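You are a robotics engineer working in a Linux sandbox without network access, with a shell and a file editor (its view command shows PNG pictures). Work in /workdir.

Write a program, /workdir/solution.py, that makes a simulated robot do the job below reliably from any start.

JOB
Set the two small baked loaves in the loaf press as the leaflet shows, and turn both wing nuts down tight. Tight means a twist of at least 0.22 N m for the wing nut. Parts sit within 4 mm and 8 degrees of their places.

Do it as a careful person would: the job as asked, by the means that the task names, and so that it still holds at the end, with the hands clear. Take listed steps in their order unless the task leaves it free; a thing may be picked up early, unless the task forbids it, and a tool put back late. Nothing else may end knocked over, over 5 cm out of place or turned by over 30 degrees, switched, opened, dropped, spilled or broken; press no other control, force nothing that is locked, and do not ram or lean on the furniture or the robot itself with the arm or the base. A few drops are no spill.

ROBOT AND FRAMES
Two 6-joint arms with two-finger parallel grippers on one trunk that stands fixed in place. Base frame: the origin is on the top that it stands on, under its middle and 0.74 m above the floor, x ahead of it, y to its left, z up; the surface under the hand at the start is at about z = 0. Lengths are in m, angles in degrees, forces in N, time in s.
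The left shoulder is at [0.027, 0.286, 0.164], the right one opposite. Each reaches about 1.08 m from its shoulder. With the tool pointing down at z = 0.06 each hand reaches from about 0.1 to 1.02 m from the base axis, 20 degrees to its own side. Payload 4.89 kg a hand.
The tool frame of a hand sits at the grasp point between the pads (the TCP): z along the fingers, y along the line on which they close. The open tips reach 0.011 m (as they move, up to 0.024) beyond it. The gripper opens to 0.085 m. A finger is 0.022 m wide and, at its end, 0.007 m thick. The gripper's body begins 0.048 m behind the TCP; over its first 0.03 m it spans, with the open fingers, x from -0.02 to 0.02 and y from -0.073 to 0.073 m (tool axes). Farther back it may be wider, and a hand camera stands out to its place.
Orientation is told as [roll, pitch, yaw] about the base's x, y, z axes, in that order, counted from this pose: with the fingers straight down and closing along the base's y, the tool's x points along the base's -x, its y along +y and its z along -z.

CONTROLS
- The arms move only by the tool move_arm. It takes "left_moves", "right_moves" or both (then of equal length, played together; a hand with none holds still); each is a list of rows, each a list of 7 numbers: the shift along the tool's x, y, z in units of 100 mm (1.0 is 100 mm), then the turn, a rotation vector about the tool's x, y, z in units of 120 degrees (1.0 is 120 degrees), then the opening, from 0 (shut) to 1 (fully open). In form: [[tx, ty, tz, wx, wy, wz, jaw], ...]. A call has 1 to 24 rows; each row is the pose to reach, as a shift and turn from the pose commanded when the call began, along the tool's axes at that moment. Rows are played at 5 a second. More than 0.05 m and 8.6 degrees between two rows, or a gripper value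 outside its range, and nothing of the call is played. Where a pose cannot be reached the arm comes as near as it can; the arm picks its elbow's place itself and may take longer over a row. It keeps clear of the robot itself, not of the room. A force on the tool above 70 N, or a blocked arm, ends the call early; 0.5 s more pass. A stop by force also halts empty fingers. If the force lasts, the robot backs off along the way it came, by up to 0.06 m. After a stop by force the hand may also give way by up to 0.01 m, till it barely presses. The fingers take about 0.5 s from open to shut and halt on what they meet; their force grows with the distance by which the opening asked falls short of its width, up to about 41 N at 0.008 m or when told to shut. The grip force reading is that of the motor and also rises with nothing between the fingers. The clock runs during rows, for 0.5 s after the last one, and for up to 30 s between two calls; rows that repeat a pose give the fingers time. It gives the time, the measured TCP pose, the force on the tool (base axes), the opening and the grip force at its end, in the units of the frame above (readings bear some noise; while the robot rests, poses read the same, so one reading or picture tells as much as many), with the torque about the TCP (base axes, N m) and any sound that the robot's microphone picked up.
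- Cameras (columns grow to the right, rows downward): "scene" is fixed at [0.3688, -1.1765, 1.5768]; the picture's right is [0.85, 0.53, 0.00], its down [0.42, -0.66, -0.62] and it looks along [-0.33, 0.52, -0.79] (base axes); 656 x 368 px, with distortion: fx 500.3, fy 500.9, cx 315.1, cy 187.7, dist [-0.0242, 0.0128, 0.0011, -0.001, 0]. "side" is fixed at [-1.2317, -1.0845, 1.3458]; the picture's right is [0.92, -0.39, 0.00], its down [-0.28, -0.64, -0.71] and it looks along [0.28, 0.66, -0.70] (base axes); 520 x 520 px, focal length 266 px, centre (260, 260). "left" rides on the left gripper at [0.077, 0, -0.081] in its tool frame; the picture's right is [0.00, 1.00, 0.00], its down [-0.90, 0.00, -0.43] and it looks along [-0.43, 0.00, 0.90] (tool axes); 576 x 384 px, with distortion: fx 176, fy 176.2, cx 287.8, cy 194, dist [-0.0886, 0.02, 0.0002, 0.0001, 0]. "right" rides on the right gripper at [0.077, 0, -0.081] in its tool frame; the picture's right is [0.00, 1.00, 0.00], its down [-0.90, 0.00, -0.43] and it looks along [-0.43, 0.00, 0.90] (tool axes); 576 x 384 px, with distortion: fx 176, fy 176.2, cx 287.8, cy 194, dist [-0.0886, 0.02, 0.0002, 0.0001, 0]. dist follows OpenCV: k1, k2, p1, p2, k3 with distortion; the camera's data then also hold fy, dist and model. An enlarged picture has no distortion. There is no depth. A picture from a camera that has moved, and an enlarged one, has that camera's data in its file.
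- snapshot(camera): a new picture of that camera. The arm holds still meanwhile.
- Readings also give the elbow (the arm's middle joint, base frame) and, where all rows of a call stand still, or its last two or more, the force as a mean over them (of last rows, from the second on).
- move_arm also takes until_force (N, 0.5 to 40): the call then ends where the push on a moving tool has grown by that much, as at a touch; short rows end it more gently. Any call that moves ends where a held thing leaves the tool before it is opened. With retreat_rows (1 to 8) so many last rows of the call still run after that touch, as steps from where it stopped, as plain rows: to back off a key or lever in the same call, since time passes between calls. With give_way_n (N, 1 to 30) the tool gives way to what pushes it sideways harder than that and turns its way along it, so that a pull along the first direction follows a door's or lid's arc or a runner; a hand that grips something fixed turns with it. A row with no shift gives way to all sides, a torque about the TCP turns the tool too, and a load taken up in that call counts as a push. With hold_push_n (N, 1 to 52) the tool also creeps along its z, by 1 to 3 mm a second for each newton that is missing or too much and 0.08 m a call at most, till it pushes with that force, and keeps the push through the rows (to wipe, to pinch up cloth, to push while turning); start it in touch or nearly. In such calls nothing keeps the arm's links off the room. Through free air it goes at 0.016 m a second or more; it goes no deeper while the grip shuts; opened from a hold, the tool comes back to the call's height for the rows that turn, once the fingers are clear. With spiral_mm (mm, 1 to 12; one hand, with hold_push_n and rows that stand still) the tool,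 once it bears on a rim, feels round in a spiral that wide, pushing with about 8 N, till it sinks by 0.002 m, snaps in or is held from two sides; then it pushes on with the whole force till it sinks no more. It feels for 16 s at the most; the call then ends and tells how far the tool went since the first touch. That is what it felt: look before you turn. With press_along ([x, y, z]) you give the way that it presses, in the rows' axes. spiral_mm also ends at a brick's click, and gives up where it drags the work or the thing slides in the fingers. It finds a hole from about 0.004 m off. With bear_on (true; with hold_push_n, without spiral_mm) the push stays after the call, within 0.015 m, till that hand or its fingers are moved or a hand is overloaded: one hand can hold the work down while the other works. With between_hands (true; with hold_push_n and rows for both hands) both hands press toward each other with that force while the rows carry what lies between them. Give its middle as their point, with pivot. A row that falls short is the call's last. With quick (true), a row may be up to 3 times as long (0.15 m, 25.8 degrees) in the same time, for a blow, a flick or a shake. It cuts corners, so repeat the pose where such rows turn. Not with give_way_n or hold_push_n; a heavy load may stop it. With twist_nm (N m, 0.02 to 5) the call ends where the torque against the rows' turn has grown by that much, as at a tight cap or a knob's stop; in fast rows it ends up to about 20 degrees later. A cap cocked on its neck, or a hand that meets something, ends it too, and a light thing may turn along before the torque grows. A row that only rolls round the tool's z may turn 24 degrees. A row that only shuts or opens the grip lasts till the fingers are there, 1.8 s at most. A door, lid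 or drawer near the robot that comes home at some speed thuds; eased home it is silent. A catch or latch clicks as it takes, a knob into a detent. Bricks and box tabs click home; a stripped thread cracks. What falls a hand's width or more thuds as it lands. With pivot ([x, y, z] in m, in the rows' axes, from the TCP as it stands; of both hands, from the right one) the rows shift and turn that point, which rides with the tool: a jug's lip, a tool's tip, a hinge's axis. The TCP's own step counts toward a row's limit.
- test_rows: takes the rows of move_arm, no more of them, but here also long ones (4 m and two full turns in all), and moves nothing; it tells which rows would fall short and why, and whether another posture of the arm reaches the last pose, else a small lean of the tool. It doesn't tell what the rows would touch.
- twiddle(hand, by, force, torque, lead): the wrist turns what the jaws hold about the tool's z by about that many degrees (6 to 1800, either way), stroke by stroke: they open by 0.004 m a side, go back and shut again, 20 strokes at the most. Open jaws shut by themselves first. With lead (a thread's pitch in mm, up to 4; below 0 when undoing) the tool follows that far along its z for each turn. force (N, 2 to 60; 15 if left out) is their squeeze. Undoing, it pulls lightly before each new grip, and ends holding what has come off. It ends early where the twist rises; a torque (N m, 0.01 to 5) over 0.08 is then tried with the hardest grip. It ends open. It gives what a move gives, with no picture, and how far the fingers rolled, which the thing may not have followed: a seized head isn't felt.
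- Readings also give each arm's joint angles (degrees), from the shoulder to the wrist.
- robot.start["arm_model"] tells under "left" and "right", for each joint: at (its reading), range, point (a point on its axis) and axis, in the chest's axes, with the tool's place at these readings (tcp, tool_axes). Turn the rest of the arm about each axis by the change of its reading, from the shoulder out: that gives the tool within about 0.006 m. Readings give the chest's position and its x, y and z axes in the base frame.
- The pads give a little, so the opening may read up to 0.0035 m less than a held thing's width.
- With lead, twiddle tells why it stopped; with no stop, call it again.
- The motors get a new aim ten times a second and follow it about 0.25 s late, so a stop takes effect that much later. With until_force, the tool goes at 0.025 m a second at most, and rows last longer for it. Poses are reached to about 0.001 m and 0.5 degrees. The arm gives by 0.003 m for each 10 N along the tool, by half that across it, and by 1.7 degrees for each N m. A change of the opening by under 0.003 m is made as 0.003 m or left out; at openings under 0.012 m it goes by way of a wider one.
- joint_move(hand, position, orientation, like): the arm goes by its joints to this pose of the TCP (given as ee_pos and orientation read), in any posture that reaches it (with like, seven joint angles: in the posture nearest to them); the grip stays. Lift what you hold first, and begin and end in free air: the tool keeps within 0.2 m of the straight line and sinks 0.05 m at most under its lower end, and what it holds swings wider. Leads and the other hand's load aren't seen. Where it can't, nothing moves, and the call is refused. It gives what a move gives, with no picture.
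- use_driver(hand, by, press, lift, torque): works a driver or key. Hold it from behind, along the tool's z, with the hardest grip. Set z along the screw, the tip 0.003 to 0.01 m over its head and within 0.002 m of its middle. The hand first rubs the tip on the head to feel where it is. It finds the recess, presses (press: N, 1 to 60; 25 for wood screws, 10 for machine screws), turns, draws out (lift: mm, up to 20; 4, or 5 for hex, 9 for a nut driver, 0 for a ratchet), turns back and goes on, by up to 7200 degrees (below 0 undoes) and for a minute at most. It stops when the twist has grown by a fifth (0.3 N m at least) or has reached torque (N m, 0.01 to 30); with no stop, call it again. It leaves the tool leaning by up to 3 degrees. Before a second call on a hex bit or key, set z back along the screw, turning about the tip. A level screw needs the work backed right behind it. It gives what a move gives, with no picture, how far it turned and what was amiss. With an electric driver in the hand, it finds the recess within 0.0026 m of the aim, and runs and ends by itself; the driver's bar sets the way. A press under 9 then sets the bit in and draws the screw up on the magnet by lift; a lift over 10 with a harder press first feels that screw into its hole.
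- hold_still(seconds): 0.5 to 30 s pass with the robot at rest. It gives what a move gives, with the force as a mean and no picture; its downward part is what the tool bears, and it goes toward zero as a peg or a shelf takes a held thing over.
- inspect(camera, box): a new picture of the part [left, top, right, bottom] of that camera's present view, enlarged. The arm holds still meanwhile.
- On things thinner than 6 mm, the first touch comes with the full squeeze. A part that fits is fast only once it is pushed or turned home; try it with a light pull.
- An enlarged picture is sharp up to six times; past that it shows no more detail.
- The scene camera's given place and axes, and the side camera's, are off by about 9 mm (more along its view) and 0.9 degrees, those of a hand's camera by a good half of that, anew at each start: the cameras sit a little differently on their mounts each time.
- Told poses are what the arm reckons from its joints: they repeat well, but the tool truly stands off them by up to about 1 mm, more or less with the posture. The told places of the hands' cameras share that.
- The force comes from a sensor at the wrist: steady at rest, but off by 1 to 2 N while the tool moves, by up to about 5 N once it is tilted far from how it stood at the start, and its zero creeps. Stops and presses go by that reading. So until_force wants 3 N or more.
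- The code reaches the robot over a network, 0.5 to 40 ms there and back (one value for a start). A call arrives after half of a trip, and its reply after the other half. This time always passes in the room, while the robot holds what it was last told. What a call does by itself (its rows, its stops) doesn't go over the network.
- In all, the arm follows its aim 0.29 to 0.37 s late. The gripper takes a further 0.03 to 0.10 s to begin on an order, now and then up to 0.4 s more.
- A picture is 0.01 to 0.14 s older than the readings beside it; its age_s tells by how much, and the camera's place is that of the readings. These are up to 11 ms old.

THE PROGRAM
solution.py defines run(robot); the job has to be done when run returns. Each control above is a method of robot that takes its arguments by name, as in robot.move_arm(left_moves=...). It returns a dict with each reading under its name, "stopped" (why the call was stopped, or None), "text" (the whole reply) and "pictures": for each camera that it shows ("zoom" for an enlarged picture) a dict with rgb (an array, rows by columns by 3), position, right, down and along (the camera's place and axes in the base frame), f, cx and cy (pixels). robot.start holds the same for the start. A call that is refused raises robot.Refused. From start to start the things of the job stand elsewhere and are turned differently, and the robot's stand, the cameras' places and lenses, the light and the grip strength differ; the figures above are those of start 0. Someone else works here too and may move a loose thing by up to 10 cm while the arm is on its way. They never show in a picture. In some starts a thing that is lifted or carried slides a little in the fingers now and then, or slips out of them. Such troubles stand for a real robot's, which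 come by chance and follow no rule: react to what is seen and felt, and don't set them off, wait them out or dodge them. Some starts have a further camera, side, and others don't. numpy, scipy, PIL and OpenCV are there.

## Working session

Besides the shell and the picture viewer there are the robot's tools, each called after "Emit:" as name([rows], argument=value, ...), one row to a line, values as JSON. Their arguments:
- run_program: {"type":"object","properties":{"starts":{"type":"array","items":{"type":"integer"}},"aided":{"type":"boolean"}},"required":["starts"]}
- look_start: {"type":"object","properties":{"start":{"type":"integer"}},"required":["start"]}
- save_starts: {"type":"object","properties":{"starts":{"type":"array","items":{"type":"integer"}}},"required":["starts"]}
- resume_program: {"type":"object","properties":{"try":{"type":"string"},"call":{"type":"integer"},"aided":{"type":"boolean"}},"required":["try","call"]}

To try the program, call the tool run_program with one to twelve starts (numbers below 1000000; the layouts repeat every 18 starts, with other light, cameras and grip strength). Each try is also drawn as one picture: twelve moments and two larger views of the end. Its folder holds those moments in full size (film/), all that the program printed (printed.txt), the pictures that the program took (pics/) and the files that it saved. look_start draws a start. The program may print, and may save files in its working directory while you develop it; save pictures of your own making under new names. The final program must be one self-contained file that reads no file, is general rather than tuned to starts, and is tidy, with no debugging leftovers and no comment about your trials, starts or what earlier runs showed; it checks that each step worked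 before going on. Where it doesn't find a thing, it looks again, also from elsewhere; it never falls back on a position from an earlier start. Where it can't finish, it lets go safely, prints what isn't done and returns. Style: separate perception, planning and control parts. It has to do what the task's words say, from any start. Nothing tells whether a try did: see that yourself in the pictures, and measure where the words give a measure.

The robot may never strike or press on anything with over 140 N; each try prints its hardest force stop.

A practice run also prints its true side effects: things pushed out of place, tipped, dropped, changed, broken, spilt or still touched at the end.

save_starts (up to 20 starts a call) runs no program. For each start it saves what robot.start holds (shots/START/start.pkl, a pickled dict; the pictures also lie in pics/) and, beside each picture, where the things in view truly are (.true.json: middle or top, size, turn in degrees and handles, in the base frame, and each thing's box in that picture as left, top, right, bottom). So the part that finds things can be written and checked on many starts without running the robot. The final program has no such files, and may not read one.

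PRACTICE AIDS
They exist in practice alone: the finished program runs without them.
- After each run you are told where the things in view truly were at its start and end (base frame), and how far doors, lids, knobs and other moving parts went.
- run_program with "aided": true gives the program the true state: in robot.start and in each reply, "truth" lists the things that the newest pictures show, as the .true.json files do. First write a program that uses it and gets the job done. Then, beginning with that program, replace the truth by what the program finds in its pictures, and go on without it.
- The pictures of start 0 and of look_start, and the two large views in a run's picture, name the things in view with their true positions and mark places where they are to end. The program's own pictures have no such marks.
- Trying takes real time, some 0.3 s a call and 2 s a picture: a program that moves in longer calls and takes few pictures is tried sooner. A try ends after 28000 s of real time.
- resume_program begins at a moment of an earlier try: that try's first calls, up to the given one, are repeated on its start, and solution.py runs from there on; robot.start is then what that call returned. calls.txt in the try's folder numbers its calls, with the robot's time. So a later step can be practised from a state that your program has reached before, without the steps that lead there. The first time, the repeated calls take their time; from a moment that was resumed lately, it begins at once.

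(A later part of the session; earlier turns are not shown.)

View /tmp/s.png

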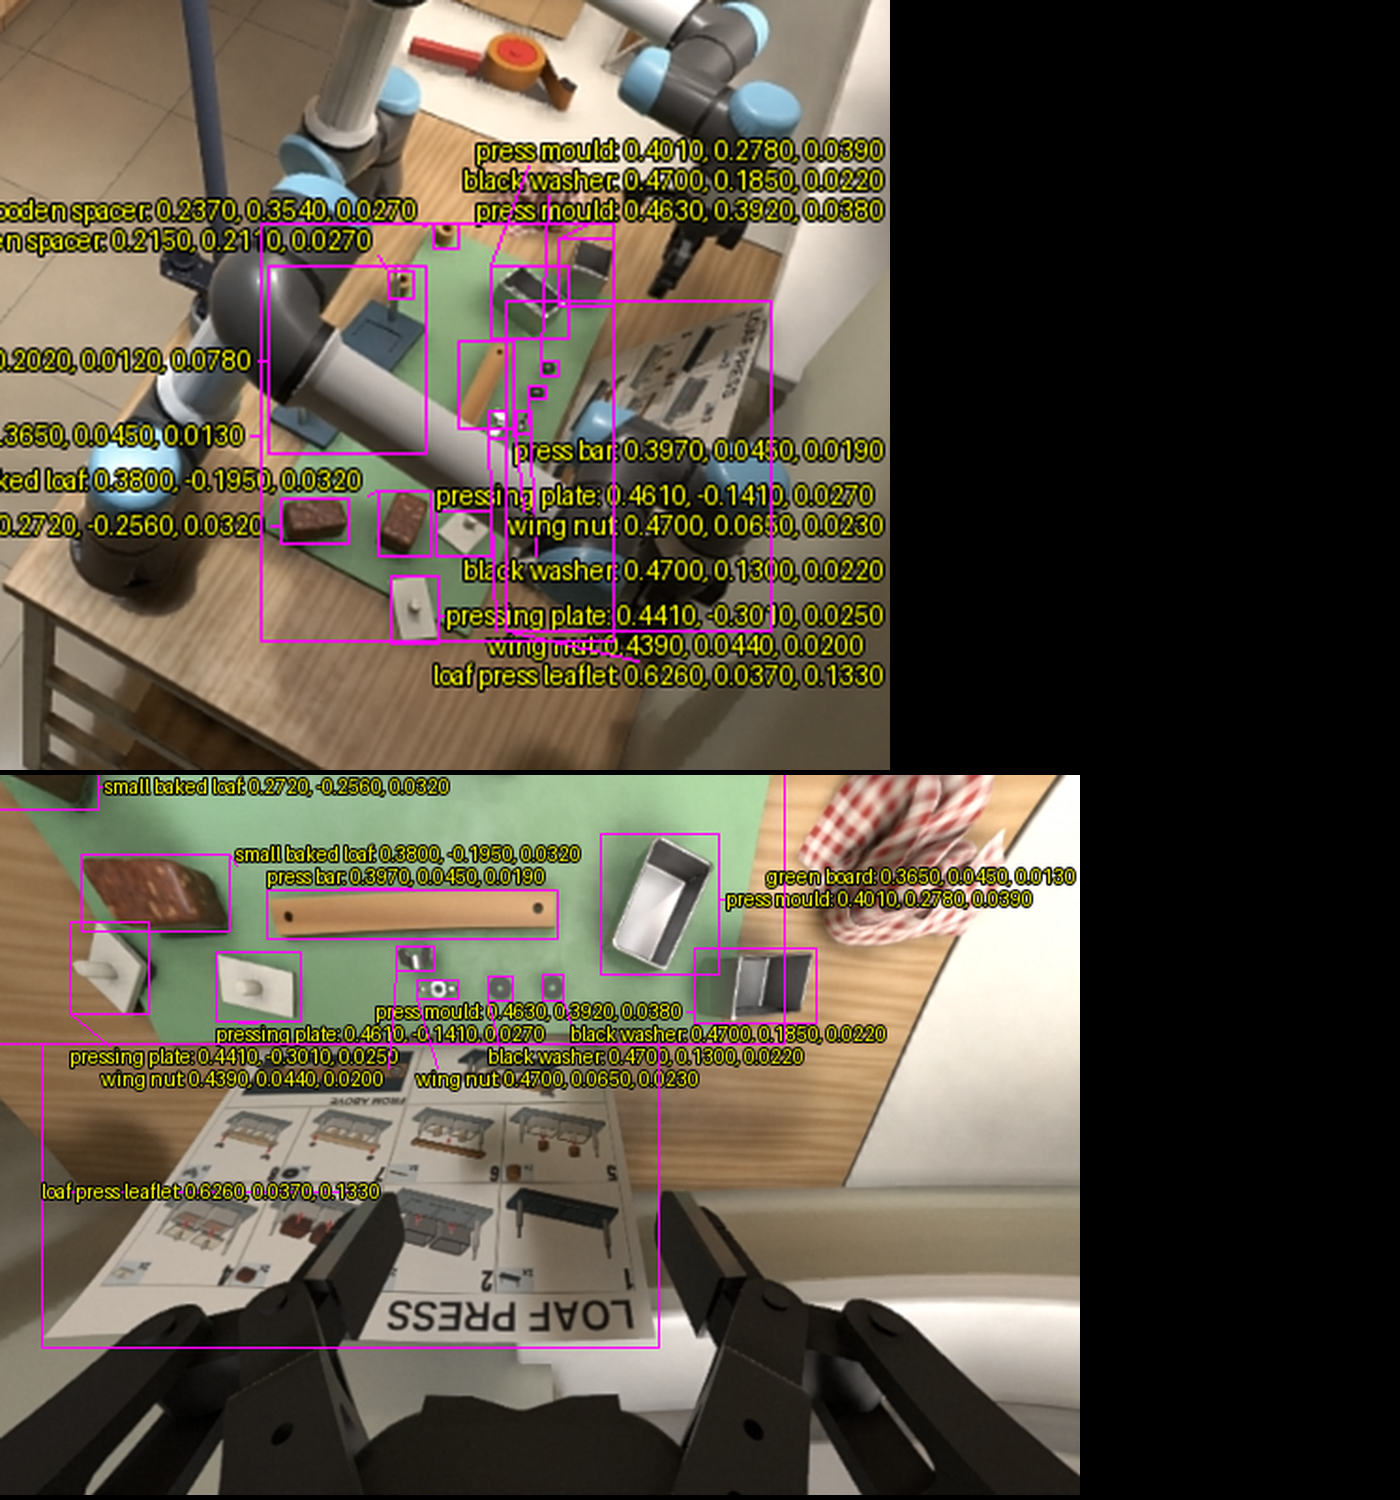

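```bash
cd /workdir && ls && wc -l src/*.py
```

```text
data
dev
lst.py
pics
runs
shots
solution.py
src
start0
   148 src/a_geometry.py
   312 src/b_edges.py
   103 src/c_shapes.py
   142 src/d_kinds.py
   305 src/e_finder.py
    78 src/f_scene.py
   161 src/l_grips.py
    93 src/m_kinematics.py
   108 src/n_room.py
    33 src/o_paths.py
   350 src/p_planner.py
   153 src/s_arms.py
    50 src/t_mover.py
   169 src/u_surveyor.py
   268 src/v_handler.py
   122 src/w_screwing.py
   185 src/x_job.py
  2780 total
```

```bash
cd /workdir && cat src/x_job.py
```

```text
# ======================================================================================
# The job
# ======================================================================================

Step = collections.namedtuple("Step", "name is_done work")


class Job:
    """Always works on the first of the leaflet's steps that is not done, and sets things in order after each setback."""
    ROUNDS = 24

    def __init__(self, robot):
        start = robot.start
        chest = pose(np.array(start["chest axes"]).T, start["chest position"])
        kinematics = {hand: Kinematics(start["arm_model"][hand], chest) for hand in HANDS}
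        self.arms = Arms(robot)
        self.scene = Scene([arm.points[0] for arm in kinematics.values()], [self.arms.pose(hand)[:3, 3] for hand in HANDS])
        self.planner = Planner(Router(kinematics, self.scene))
        self.mover = Mover(self.arms, self.planner.router)
        self.surveyor = Surveyor(self.mover, {hand: HandCamera(self.arms, hand) for hand in HANDS}, self.scene)
        self.handler = Handler(self.mover, self.surveyor, self.planner)
        self.doubts = collections.Counter()  # how often each part has been gone for with each hand and grip
        self.steps = self._steps()

    def _steps(self):
        base, moulds, plates, sides = self.scene.base, self.scene.of_kind(MOULD), self.scene.of_kind(PLATE), (-1, 1)
        nuts = [Screwing(self.handler, nut_seat(base, side)) for side in sides]
        return [
            Step("finding the parts", lambda: self.surveyor.calibrated, self.surveyor.survey),
            Step("setting the base level", lambda: base.placed, self._steady_base),
            self._filling("the moulds", [mould_seat(base, side) for side in sides]),
            self._filling("the loaves", [loaf_seat(mould) for mould in moulds]),
            self._filling("the pressing plates", [plate_seat(mould) for mould in moulds]),
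            self._filling("the spacers", [spacer_seat(plate) for plate in plates]),
            self._filling("the bar", [bar_seat(base)]),
            self._filling("the washers", [washer_seat(base, side) for side in sides]),
            self._filling("the wing nuts", [nut.seat for nut in nuts]),
            Step("running the wing nuts down", lambda: all(nut.seated for nut in nuts), lambda: min(nuts, key=lambda nut: nut.seated).run_down()),
            Step("tightening the wing nuts", lambda: all(nut.tight for nut in nuts), lambda: min(nuts, key=lambda nut: nut.tight).tighten()),
        ]

    def _filling(self, name, seats):
        return Step(name, lambda: all(seat.thing for seat in seats), lambda: self._fill_one([seat for seat in seats if not seat.thing]))

    def undone(self):
        return [step for step in self.steps if not step.is_done()]

    def work(self):
        rounds, setbacks, shaken = collections.Counter(), collections.Counter(), False
        while self.undone():
            step = self.undone()[0]
            rounds[step.name] += 1
            if rounds[step.name] > self.ROUNDS:
                raise Unfinished("it has been tried too often")
            try:
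                if shaken:
                    self._recover(look_round=setbacks[step.name] % 3 == 0)
                    shaken = False
                if not step.is_done():
                    step.work()
            except (Setback, ArithmeticError, LookupError, ValueError) as setback:
                setbacks[step.name], shaken = setbacks[step.name] + 1, True
                print(f"Setback: {setback}.")

    def _recover(self, look_round):
        self.handler.withdraw()
        if self.surveyor.calibrated:
            if self.scene.base.lost:
                self.surveyor.search(self.scene.base)
            if self.mover.load:
                self.handler.unload()
            if look_round:
                self.surveyor.refresh()

    def _cost(self, plan):
        """The cost of a transfer or a drag, with what speaks against trying the same again and against changing hands."""
        return plan.cost + 0.5 * self.doubts[plan.thing, plan.hand, id(plan.grip)] + 0.2 * (plan.hand != self.handler.hand)

    def _note_try(self, plan):
        self.doubts[plan.thing, plan.hand, id(plan.grip)] += 1

    def _tries(self, thing):
        return sum(count for (tried, *_), count in self.doubts.items() if tried is thing)

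    def _carry_out(self, transfers):
        """Carries out the first of the transfers for which there are ways. Tells whether there was one."""
        transfer = next(filter(self.mover.rehearses, transfers), None)
        if transfer:
            self._note_try(transfer)
            if transfer.seat.hidden:
                self.handler.preview(transfer)
            self.handler.pick(transfer)
            self.handler.place(transfer.seat, transfer.grip, transfer.place)
        return transfer is not None

    def _steady_base(self):
        """Brings a base that overhangs the board onto it: at first as a whole, or else end by end."""
        base = self.scene.base
        if base.lost:
            self.surveyor.search(base)
        tries = self._tries(base)
        if tries < 8 and not self.planner.is_steady(base.pose):
            for seat in self.planner.level_places(base)[:1]:
                self._make_room(seat.pose @ seat.variants[0])
            places = self.planner.level_places(base)
            ways = (self._drag_base, self._lift_base) if tries else (self._lift_base, self._drag_base)
            if any(way(base, places) for way in ways):
                return
        self._make_room(base.pose)
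        base.placed = True

    def _lift_base(self, base, places):
        lifted = self._carry_out(itertools.islice(self.planner.lifts(base, places), Planner.CHOICES))
        if lifted:
            self.handler.refit(base)
        return lifted

    def _drag_base(self, base, places):
        for drag in itertools.islice(self.planner.drags(base, places, self._cost), 2 * Planner.CHOICES):
            self.mover.park(other(drag.hand))
            if self.mover.way(drag.hand, drag.pick.above, [drag.pick.tool, *thinned(drag.tools, 10)]):
                self._note_try(drag)
                self.handler.drag(drag)
                return True
        return False

    def _make_room(self, place):
        """Stands aside the wing nuts that lie so close to the base's place that the filled press would hem them in."""
        slab, standing = BASE.solids[0].at(place), [rest for rest in NUT.landings if rest.tilt < 45]
        for nut in self.scene.of_kind(NUT):
            if nut.pose is None or self._tries(nut) > 3:
                continue
            if nut.lost:
                self.surveyor.search(nut)
            if nut.pose[2, 2] < 0.7 and slab.distances(nut.middle[None])[0] < 0.07:
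                self._carry_out(self.planner.removals(nut, standing, [slab]))

    def _fill_one(self, seats):
        """Brings a part on towards one of the empty seats."""
        loose = [thing for thing in self.scene.of_kind(seats[0].kind) if not thing.placed]
        for thing in loose:
            if thing.lost and self._turns_up_seated(thing, seats):
                return
        if not self._carry_out(self.planner.choices([thing for thing in loose if not thing.lost], seats, self._cost)):
            for thing in loose:
                self.scene.lose(thing)
            raise Setback(f"no hand can take a {loose[0].kind.name} where it lies")

    def _turns_up_seated(self, thing, seats):
        """Looks for a lost part, and tells whether it has ended in one of the seats."""
        reach = np.inf if thing in self.surveyor.missed else 0.04
        near = [seat for seat in seats if thing.pose is not None and np.hypot(*(seat.pose[:3, 3] - thing.middle)[:2]) < reach]
        if not any(self.handler.look_into(seat, thing) for seat in near):
            self.surveyor.search(thing)
            for seat in seats:
                if seat.holds(thing.pose):
                    seat.book(thing)
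        return thing.placed

    def _empty_hand(self):
        if self.mover.load:
            self.mover.load.transfer = None
            self.handler.unload()

    def clear_hands(self):
        """Puts down whatever is held, and takes both hands up out of the way."""
        withdraw = self.handler.withdraw
        for action in (withdraw, self._empty_hand, withdraw, *(functools.partial(self.mover.park, hand) for hand in HANDS)):
            try:
                action()
            except Setback as setback:
                print(f"While clearing the hands: {setback}.")


def run(robot):
    job = Job(robot)
    try:
        job.work()
        print("The loaves are in the press, and both wing nuts are tight.")
    except Unfinished as reason:
        print(f"Not done, because {reason}: {', '.join(step.name for step in job.undone())}.")
    finally:
        job.clear_hands()
```

```bash
cd /workdir && cat src/v_handler.py src/l_grips.py
```

```text
def around(kind, T, border):
    """Corners of a box that holds a part and a border round it."""
    low, high = kind.shape.corners.min(0) - border, kind.shape.corners.max(0) + border
    return transform(T, np.array(list(itertools.product(*zip(low, high)))))


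class Handler:
    """Takes parts up and sets them into their seats, one at a time."""
    # Where a blocked part is tried, along the camera's sight and across it; distances along it are seen less well.
    PROBES = 1.2 * MM * np.array(sorted(itertools.product(range(-3, 4), range(-2, 3)), key=lambda cell: np.hypot(cell[0], 1.5 * cell[1])))
    PROBES_PER_PASS = (5, 19)

    def __init__(self, mover, surveyor, planner):
        self.mover, self.surveyor, self.planner = mover, surveyor, planner
        self.arms, self.scene = mover.arms, planner.scene
        self.hand = None  # the one that worked last

    def lose(self, thing, why):
        self.scene.lose(thing)
        raise Setback(f"a {thing.kind.name} {why}")

    def refit(self, thing, earlier=()):
        """Takes a close look at a resting part and corrects its pose."""
        view = self.surveyor.look(self.hand, around(thing.kind, thing.pose, 10 * MM))
        hold = thing.resting_belief()
        fit = self.scene.fitted(thing, [view], thing.pose, 4 * MM, hold)
        if fit.score < thing.kind.least_score:
            self.scene.refute(thing)
            raise Setback(f"a {thing.kind.name} is not where it was")
        thing.pose = self.scene.fitted(thing, [view, *earlier], fit.pose, 1.5 * MM, hold).pose if earlier else fit.pose
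        return view

    def pick(self, transfer):
        """Takes a part up a little, and returns the weight that the hand then bears."""
        hand, thing, grip, stance = transfer.hand, transfer.thing, transfer.grip, transfer.pick
        self.hand, thing.pose = hand, thing.pose @ stance.variant

        def tool(height=0.0):
            return moved(self.planner.as_gripped(thing.kind, thing.pose, grip) @ grip.tool, height * stance.up)

        self.mover.park(other(hand))
        self.arms.opening[hand] = stance.opening
        self.mover.travel(hand, stance.above)
        above = self.refit(thing)
        if distance(tool(), stance.tool) > 5 * MM or turn_between(tool(), stance.tool) > 8:
            raise Setback(f"a {thing.kind.name} lies otherwise than was planned for")
        self.arms.go(hand, tool(Planner.PICK_RISE - 0.01))
        if self.mover.feel(hand, tool(1.5 * MM), 6, 5 * MM) and distance(self.arms.aim[hand], tool()) > 4.5 * MM:
            raise Setback(f"the fingers met something on the way to a {thing.kind.name}")
        self.arms.settle(hand)
        self.refit(thing, [above])
        unloaded = self.arms.force(hand)
        self._shut(grip, tool(0.0 if grip.fallen is None else -MM))
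        if self.arms.squeeze(hand) < grip.least_squeeze:
            raise Setback(f"the grip is too weak to lift a {thing.kind.name}")
        self.mover.load = Load(hand, thing, inverse(tool()) @ thing.pose, grip, transfer)
        self._check_hold()
        self.mover.slide(hand, Planner.FIRST_LIFT * EZ, 0.01)
        self._check_hold()
        return (unloaded - self.arms.force(hand))[2]

    def drag(self, drag):
        """Raises one end of the base and sets it down at the end of a trail. Where the base then lies has to be seen anew."""
        hand, tools = drag.hand, drag.tools
        try:
            if self.pick(drag) < 4:
                raise Setback("the end of the base has not come up")
            if not self.arms.play(hand, straight(self.arms.aim[hand], tools[0], 0.01) + list(tools[1:])):
                drag.thing.pose = drag.trail[-1]
                self.mover.feel(hand, moved(drag.trail[-1] @ drag.grip.tool, -2 * MM * EZ), 7, 3 * MM)
        finally:
            self.mover.load = None
            self.scene.lose(drag.thing)
            self.arms.set_jaws(hand, drag.pick.opening)
        self.mover.slide(hand, Planner.PICK_RISE * EZ, 0.015)
        self.arms.settle(hand)

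    def _shut(self, grip, tool):
        """Closes on a soft part just enough to hold it, and on anything else at first gently and then hard."""
        hand = self.hand
        self.arms.go(hand, tool @ shift(z=finger_reach(grip.width) - finger_reach(grip.width + grip.give)))
        if grip.give:
            self.arms.opening[hand] = grip.width
            self.arms.play(hand, [tool] * 3)
        else:
            for opening in (grip.width + 2 * MM, grip.width - 3 * MM, 0.0):
                self.arms.set_jaws(hand, opening)

    def _look_at_load(self):
        load = self.mover.load
        return self.surveyor.look(load.hand, around(load.thing.kind, load.thing.pose, 8 * MM))

    def _check_hold(self):
        """Makes sure that the jaws are still on the part, and moves its record along with the hand."""
        load = self.mover.load
        thing = load.thing
        thing.pose = self.arms.pose(load.hand) @ load.in_hand
        if load.grip.give:
            held = top_likeness(thing.kind, thing.pose, self._look_at_load()) > 0.35
        elif load.grip.width < 6 * MM:
            held = self._measure_hold(self._look_at_load())
        else:
            held = abs(self.arms.gap(load.hand) - load.grip.width + MM) < 4.5 * MM
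        if not held:
            self.mover.load = None
            self.lose(thing, "is not between the fingers")

    def _measure_hold(self, view):
        """Corrects the held part's pose in the hand, also if it has slid. Tells whether it is seen there."""
        load, tool = self.mover.load, view.tool
        thing, guess = load.thing, tool @ load.in_hand
        fit = self.scene.fitted(thing, [view], guess, 2.5 * MM, belief([1.5 * MM, 0.4 * MM, 0.5 * MM], [1.5, 2, 1.5], tool))
        loose = belief([5 * MM, 0.4 * MM, 5 * MM], [2, 8, 2], tool)
        for x, z in ((0, 0), (0, 5), (0, 10), (5, 2), (-5, 2)):
            slid = self.scene.fitted(thing, [view], moved(guess, tool[:3, :3] @ [x * MM, 0, z * MM]), 5 * MM, loose)
            if slid.score > fit.score + (0.2 if slid.pose[2, 3] > guess[2, 3] + 1.5 * MM else 0.06):
                fit = slid
        if fit.score > thing.kind.least_score:
            thing.pose, load.in_hand = fit.pose, inverse(tool) @ fit.pose
        return fit.score > thing.kind.least_score

    def measure_base(self, correct=True):
        """Makes sure in a wide view that the base is still there, and corrects its pose."""
        base = self.scene.base
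        view = self.surveyor.look(self.hand, around(BASE, base.pose, 10 * MM), tiles=2)
        fit = self.scene.fitted(base, [view], base.pose, 3 * MM, belief([1.5 * MM, 1.5 * MM, 0.15 * MM], [0.1, 0.1, 0.5]))
        if fit.score < BASE.least_score:
            self.lose(base, "is not where it was")
        if correct:
            self.scene.record(base, fit.pose)

    def measure_host(self, seat, view):
        """Corrects the pose of the part that carries a seat, if a close view shows enough of it."""
        aside, up, yaw = {BASE.name: (0.6, 0.15, 0.1), MOULD.name: (1.2, 0.15, 0.5), PLATE.name: (0.7, 0.7, 0.5)}[seat.host.kind.name]
        fit = self.scene.fitted(seat.host, [view], seat.host.pose, 2.5 * MM, belief([aside * MM, aside * MM, up * MM], [0.1, 0.1, yaw]))
        if fit.score > seat.host.kind.least_score:
            self.scene.record(seat.host, fit.pose)

    def preview(self, transfer):
        """Measures a seat with the empty hand, from where the hand will stand with the part."""
        hand, seat = transfer.hand, transfer.seat
        self.mover.park(other(hand))
        self.hand, self.arms.opening[hand] = hand, transfer.grip.opening(Planner.RELEASE_SPARE)
        self.mover.travel(hand, transfer.place.above)
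        self.measure_base()
        self.measure_host(seat, self.surveyor.look(hand, around(seat.kind, seat.pose, 12 * MM)))

    def _sight(self, seat, planned):
        """Measures the held part and its seat in one view, and returns the grip as it truly is."""
        load = self.mover.load
        thing = load.thing
        points = np.vstack([around(thing.kind, seat.pose @ seat.variants[0], 12 * MM), around(thing.kind, thing.pose, 8 * MM)])
        view = self.surveyor.look(self.hand, points)
        if not (planned.give or self._measure_hold(view) or seat.host is None):
            raise Setback(f"a {thing.kind.name} is not seen to be held rightly")
        if seat.host is not None and not seat.hidden:
            self.measure_host(seat, view)
        return replace(planned, tool=inverse(unspun(load.in_hand, inverse(planned.tool)) if seat.any_turn else load.in_hand))

    def place(self, seat, planned, stance):
        """Brings the held part over a seat, lowers it in and lets it go."""
        hand, thing, hover = self.hand, self.mover.load.thing, seat.entry + (12 * MM if planned.give else 6 * MM)
        try:
            self.mover.travel(hand, stance.above)
        finally:
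            self._check_hold()
        if seat.host is not None:
            self.measure_base(correct=not seat.hidden)
        grip = self._sight(seat, planned)
        for count in self.PROBES_PER_PASS:
            self._carry(seat.tool(stance.variant, grip, hover), settle=True)
            grip = self._sight(seat, planned)
            self._carry(seat.tool(stance.variant, grip, hover))
            if self._insert(seat, seat.tool(stance.variant, grip, seat.release_height(grip)), self.PROBES[:count]):
                break
        else:
            raise Setback(f"a {seat.kind.name} does not go into its place")
        self.arms.set_jaws(hand, grip.opening(Planner.RELEASE_SPARE))
        self.mover.load = None
        sunk = min(0.0, (seat.pose @ stance.variant - thing.pose)[:3, 3] @ stance.up)
        thing.pose = thing.kind.landed(moved(thing.pose, sunk * stance.up))
        self.mover.slide(hand, stance.rise + 0.02 * stance.up, 0.015)
        self.arms.settle(hand)
        if seat.host is not None and not self.finds_seated(seat, thing):
            self.lose(thing, "is not seen in its place")

    def _carry(self, tool, settle=False):
        self.arms.go(self.hand, tool, 0.01)
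        if settle:
            self.arms.settle(self.hand)
        self._check_hold()

    def _insert(self, seat, release, probes):
        """Lowers the held part to where it is let go, feeling round for the way in if it is blocked. Tells whether it got there."""
        up = seat.pose[:3, 2]
        ahead = unit(np.cross(release[:3, 1], up))

        def height():
            return (self.arms.pose(self.hand) - release)[:3, 3] @ up

        for aside in probes @ [ahead, np.cross(up, ahead)]:
            if aside.any():
                self._carry(moved(release, aside + (height() + 2.5 * MM) * up))
            self.mover.feel(self.hand, moved(release, aside - 1.5 * MM * seat.firm * up), 4, 2 * MM)
            self._check_hold()
            if seat.host is None or height() < 2 * MM:
                return True
        return False

    def finds_seated(self, seat, thing):
        """Looks whether a part sits in a seat, and books it there if it does."""
        kind = thing.kind
        upright = [T for T in seat.pose @ kind.symmetries if T[2, 2] > 0]
        seated = unspun(seat.pose, thing.pose) if seat.any_turn else min(upright, key=lambda T: turn_between(T, thing.pose))
        view = self.surveyor.look(self.hand, around(kind, seated, 15 * MM))
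        fit = self.scene.fitted(thing, [view], seated, 3 * MM, belief([1.2 * MM, 1.2 * MM, 0.4 * MM], [0.7, 0.7, 3]))
        if fit.score > kind.least_score and top_likeness(kind, fit.pose, view) > 0.4:
            self.scene.record(thing, fit.pose)
            seat.book(thing)
        return thing.placed

    def look_into(self, seat, thing):
        """Goes to see, from one side and then from another, whether a lost part has ended in a seat."""
        place, yaw = seat.pose[:3, 3] + seat.entry * EZ, heading(seat.pose[:3, 1] * np.sign(seat.pose[0, 1]))
        self.hand = HANDS[bool(place[1] < 0)]
        for swerve, lean in ((0, 10), (np.copysign(60, -place[1]), 25)):
            if not thing.placed and self.surveyor.stand_over(self.hand, place, yaw + swerve, lean, 0.17):
                self.measure_base()
                self.finds_seated(seat, thing)
        return thing.placed

    def unload(self):
        """Tries once more to bring the held part to the seat that it was taken for, or else puts it down."""
        load = self.mover.load
        self.hand, transfer, load.transfer = load.hand, load.transfer, None
        self.mover.park(other(load.hand))
        grip = replace(load.grip, tool=inverse(load.in_hand))
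        seats = [transfer.seat] if transfer and transfer.seat.host is not None else []
        reach = self.mover.router.reach(load.hand, [load.thing])
        for seat in itertools.chain(seats, self.planner.dumps(load.thing)):
            stance = self.planner.leaving(reach, seat, grip)
            if stance and self.mover.way(load.hand, stance.above, [stance.tool]):
                return self.place(seat, grip, stance)
        self._let_down()

    def _let_down(self):
        """Lowers the held part straight down until it meets something, and leaves it there."""
        load = self.mover.load
        self.mover.feel(load.hand, moved(self.arms.aim[load.hand], -EZ * transform(load.thing.pose, load.thing.kind.skin)[:, 2].min()), 4, 5 * MM)
        self._check_hold()
        self.arms.set_jaws(load.hand, load.grip.opening(Planner.RELEASE_SPARE))
        self.mover.load = None
        self.lose(load.thing, "had to be put down where it was")

    def withdraw(self):
        """Frees the working hand after a setback."""
        hand = self.hand
        if hand is None:
            return
        if self.mover.load is None and self.arms.opening[hand] < self.arms.gap(hand) + MM:
            self.arms.set_jaws(hand, self.arms.gap(hand) + 0.012)
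        if self.arms.aim[hand][2, 3] < 0.25:
            self.mover.slide(hand, 0.045 * EZ)
        self.arms.settle(hand)
        if self.mover.load:
            self._check_hold()


# ======================================================================================
# Planning: how each part is held, and where it belongs
# ======================================================================================

def finger_reach(gap):
    """How far the finger tips stand beyond the TCP at an opening."""
    return np.sqrt(0.0575 ** 2 - (gap / 2 - 0.0057) ** 2) - 0.033


@dataclass
class Grip:
    tool: np.ndarray  # the pose of the tool in the part's frame
    width: float      # the opening while it holds the part
    cost: float = 0.0
    give: float = 0.0     # how far a soft part is then squeezed
    fallen: float = None  # for a grip whose finger tips graze the floor: the tilt of the part that it suits
    least_squeeze: float = -np.inf  # the grip force without which it does not bear the part

    def opening(self, spare):
        """The opening at which the fingers clear the part by so much."""
        return min(self.width + self.give + spare, FULL_OPENING)

    @property
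    def awkwardness(self):
        return self.cost + angle(self.tool[:3, 2], -EZ) / 20

    @property
    def lowest(self):
        """The height of the shut finger tips' lowest corner in the part's frame."""
        reach = finger_reach(self.width)
        return transform(self.tool, [(x, y * self.width, reach) for x in (-11 * MM, 11 * MM) for y in (-0.5, 0.5)])[:, 2].min()


def grips(width, height, inset, leans, across=(90,), along=0, aside=0, cost=0.0, give=0):
    """Grips whose finger tips reach an inset past a point of the part, with the camera on either side.

    The jaws close at the angles `across` to the part's length, and the tool leans about that line.
    """
    tips = shift(z=inset * MM - finger_reach(width * MM))
    return [Grip(shift(along * MM, aside * MM, height * MM) @ turn(EZ, way - 90) @ turn(EY, lean) @ DOWN @ turn(EZ, side) @ tips,
                 width * MM, cost + 0.3 * (side > 0 and lean > 0), give * MM)
            for way in across for lean in leans for side in (0, 180)]


def grazing_grips(tilt, height, lean, cost):
    """Tip-to-tip grips of a fallen wing nut, which reach down to the floor because a wing's tip lies on it.

    The nut is widest at the given height over the floor; that place comes near the fingers' lowest corners.
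    """
    tip = turn(EX, tilt)
    corner = transform(tip, 16.8 * MM * EZ) - MM * np.array([0, max(11 - lean / 2.4, 4.5), height])
    level = shift(*corner) @ turn(EX, lean) @ shift(y=11 * MM) @ turn(EX, -lean)
    return [Grip(inverse(tip) @ level @ grip.tool, grip.width, grip.cost, fallen=tilt) for grip in grips(42, 0, 0, [lean], (0,), cost=cost)]


def endwise_grips(tilt):
    """Rough grips of a fallen wing nut across its wings, for getting it out of a narrow place."""
    tip = turn(EX, tilt)
    points = transform(tip, NUT.skin)
    middle = shift(0, (points[:, 1].min() + points[:, 1].max()) / 2, points[:, 2].min())
    return [replace(grip, tool=inverse(tip) @ middle @ grip.tool, fallen=tilt) for grip in grips(17, 2.5, 0, [0, 25], cost=8.0)]


GRIPS = {
    "base": [replace(grip, least_squeeze=28) for grip in grips(66, 20, 1.7, [0])],
    "mould": (grips(57.5, 43, 10, [0, 15, 30]) + grips(57.5, 43, 10, [0, 15, 30], along=20, cost=0.6)
              + grips(57.5, 36, 8, [45, 55], along=27, cost=3.0)                      # standing on its end
              + grips(57.5, 18, 8, [125, 135], along=27, cost=3.0)                    # upside down
              + grips(2.5, 38, 0, [45], across=(0,), along=44.5, aside=10, cost=3.0)  # on its side: by an end wall
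              + grips(2.5, 38, 0, [45], across=(0,), along=-44.5, aside=10, cost=3.0)),
    "loaf": (grips(73, 33, 8, [0, 30, 36, 42, 50], across=(0,), give=9) + grips(41, 33, 8, [0, 15, 30], cost=4.0, give=7)
             + grips(41, 30, 8, [45], along=25, cost=4.0, give=7)),                   # standing on its end
    "plate": (grips(16, 22, 8, [0, 20, 35]) + grips(16, 22, 8, [0, 20, 35], across=(0, 30, 60, 120, 150), cost=0.3)
              + grips(83, 4, 0, [80, 90, 100], across=(0,), cost=4.0)                 # on its knob: by its edges
              + grips(49, 4, 5, [95, 105, 115, 165], along=18, cost=3.0)),
    "spacer": (grips(32, 20, 8, [0, 15, 30, 45, 60, 75, 90])
               + [replace(grip, tool=shift(z=15 * MM) @ turn(EX, 90) @ grip.tool) for grip in grips(30, 0, 6, [0], cost=3.0)]),
    "bar": (grips(32, 8, 5, [0], along=-20)[:1] + grips(32, 8, 5, [0, 15, 30], cost=1.0)
            + grips(32, 8, 5, [0], along=45, cost=2.0) + grips(32, 8, 5, [0], along=-45, cost=2.0)),
    "washer": grips(24, 2, 4.5, [0]) + grips(24, 2, 1.7, [0], cost=1.0) + grips(24, 2, 3.5, [15], cost=1.0),
    "wing nut": (grips(42, 16.8, 10.8, [0], across=(0,)) + grips(42, 16.8, 8, [20, 35], across=(0,))
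                 + grazing_grips(90, 8.5, 0, 0.0) + grazing_grips(90, 8.5, 12, 3.0)
                 + grazing_grips(124, 4.2, 20, 0.0) + grazing_grips(124, 4.2, 34, 1.5) + endwise_grips(90) + endwise_grips(124)),
}
POST_GRIPS = grips(15, 88, 12, [0, 25, -25, -45], along=STUD_X)
SCREWING_GRIP = GRIPS["wing nut"][0]           # by the tips of the wings
FORK_GRIP = grips(21, 16.8, 6.7, [0])[0]       # loosely astride the wings, which then bear on the fingers' edges


@dataclass(eq=False)
class Seat:
    """The place of a part on the part that carries it. Heights count up from that place."""
    kind: Kind
    host: Thing
    offset: np.ndarray
    entry: float                    # the height at which the part first meets its guide
    release: float = 0.0            # the height at which it is let go
    finger_floor: float = -np.inf   # the height below which the finger tips find no room
    firm: bool = True               # whether it may be pressed into place
    hidden: bool = False            # whether the held part hides it from the hand's camera
    any_turn: bool = False          # whether the part's turn about its own z is of no matter
    ways: np.ndarray = None         # its allowed poses there, if not the upright ones
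    thing: Thing = None             # the part that has been put there

    @property
    def pose(self):
        return self.offset if self.host is None else self.host.pose @ self.offset

    @property
    def variants(self):
        """All the poses, in the seat's frame, in which the part is rightly placed."""
        if self.ways is not None:
            return self.ways
        if self.any_turn and not self.kind.is_round:
            return np.array([turn(EZ, yaw) for yaw in range(0, 360, 15)])
        return self.kind.symmetries

    def holds(self, T):
        """Whether a part with this pose sits in the seat."""
        return any(distance(T, right) < 3 * MM and turn_between(T, right) < 10 for right in self.pose @ self.variants)

    def book(self, thing):
        self.thing, thing.placed = thing, True

    def release_height(self, grip):
        return max(self.release, self.finger_floor - grip.lowest)

    def tool(self, variant, grip, height):
        """The pose of a tool that holds the part at a height over the seat."""
        return self.pose @ shift(z=height) @ variant @ grip.tool


def mould_seat(base, side):
    return Seat(MOULD, base, shift(side * SEAT_X * MM, 0, SEAT_Z * MM), entry=4 * MM, hidden=True)


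def loaf_seat(mould):
    return Seat(LOAF, mould, shift(z=4 * MM), entry=50 * MM, finger_floor=52 * MM, firm=False)


def plate_seat(mould):
    return Seat(PLATE, mould, shift(z=44 * MM), entry=10 * MM, release=1.5 * MM, firm=False)


def spacer_seat(plate):
    return Seat(SPACER, plate, shift(z=8 * MM), entry=21 * MM, release=2.5 * MM, firm=False, any_turn=True)


def bar_seat(base):
    return Seat(BAR, base, shift(z=SHOULDER_Z * MM), entry=(STUD_TOP_Z - SHOULDER_Z) * MM)


def washer_seat(base, side):
    return Seat(WASHER, base, shift(side * STUD_X * MM, 0, 114 * MM), entry=(STUD_TOP_Z - 114) * MM, finger_floor=1.5 * MM, any_turn=True)


def nut_seat(base, side):
    """Where a wing nut rests on the first thread of a stud, before it is turned."""
    return Seat(NUT, base, shift(side * STUD_X * MM, 0, 125 * MM), entry=(STUD_TOP_Z - 125) * MM, release=1.5 * MM, any_turn=True)
```

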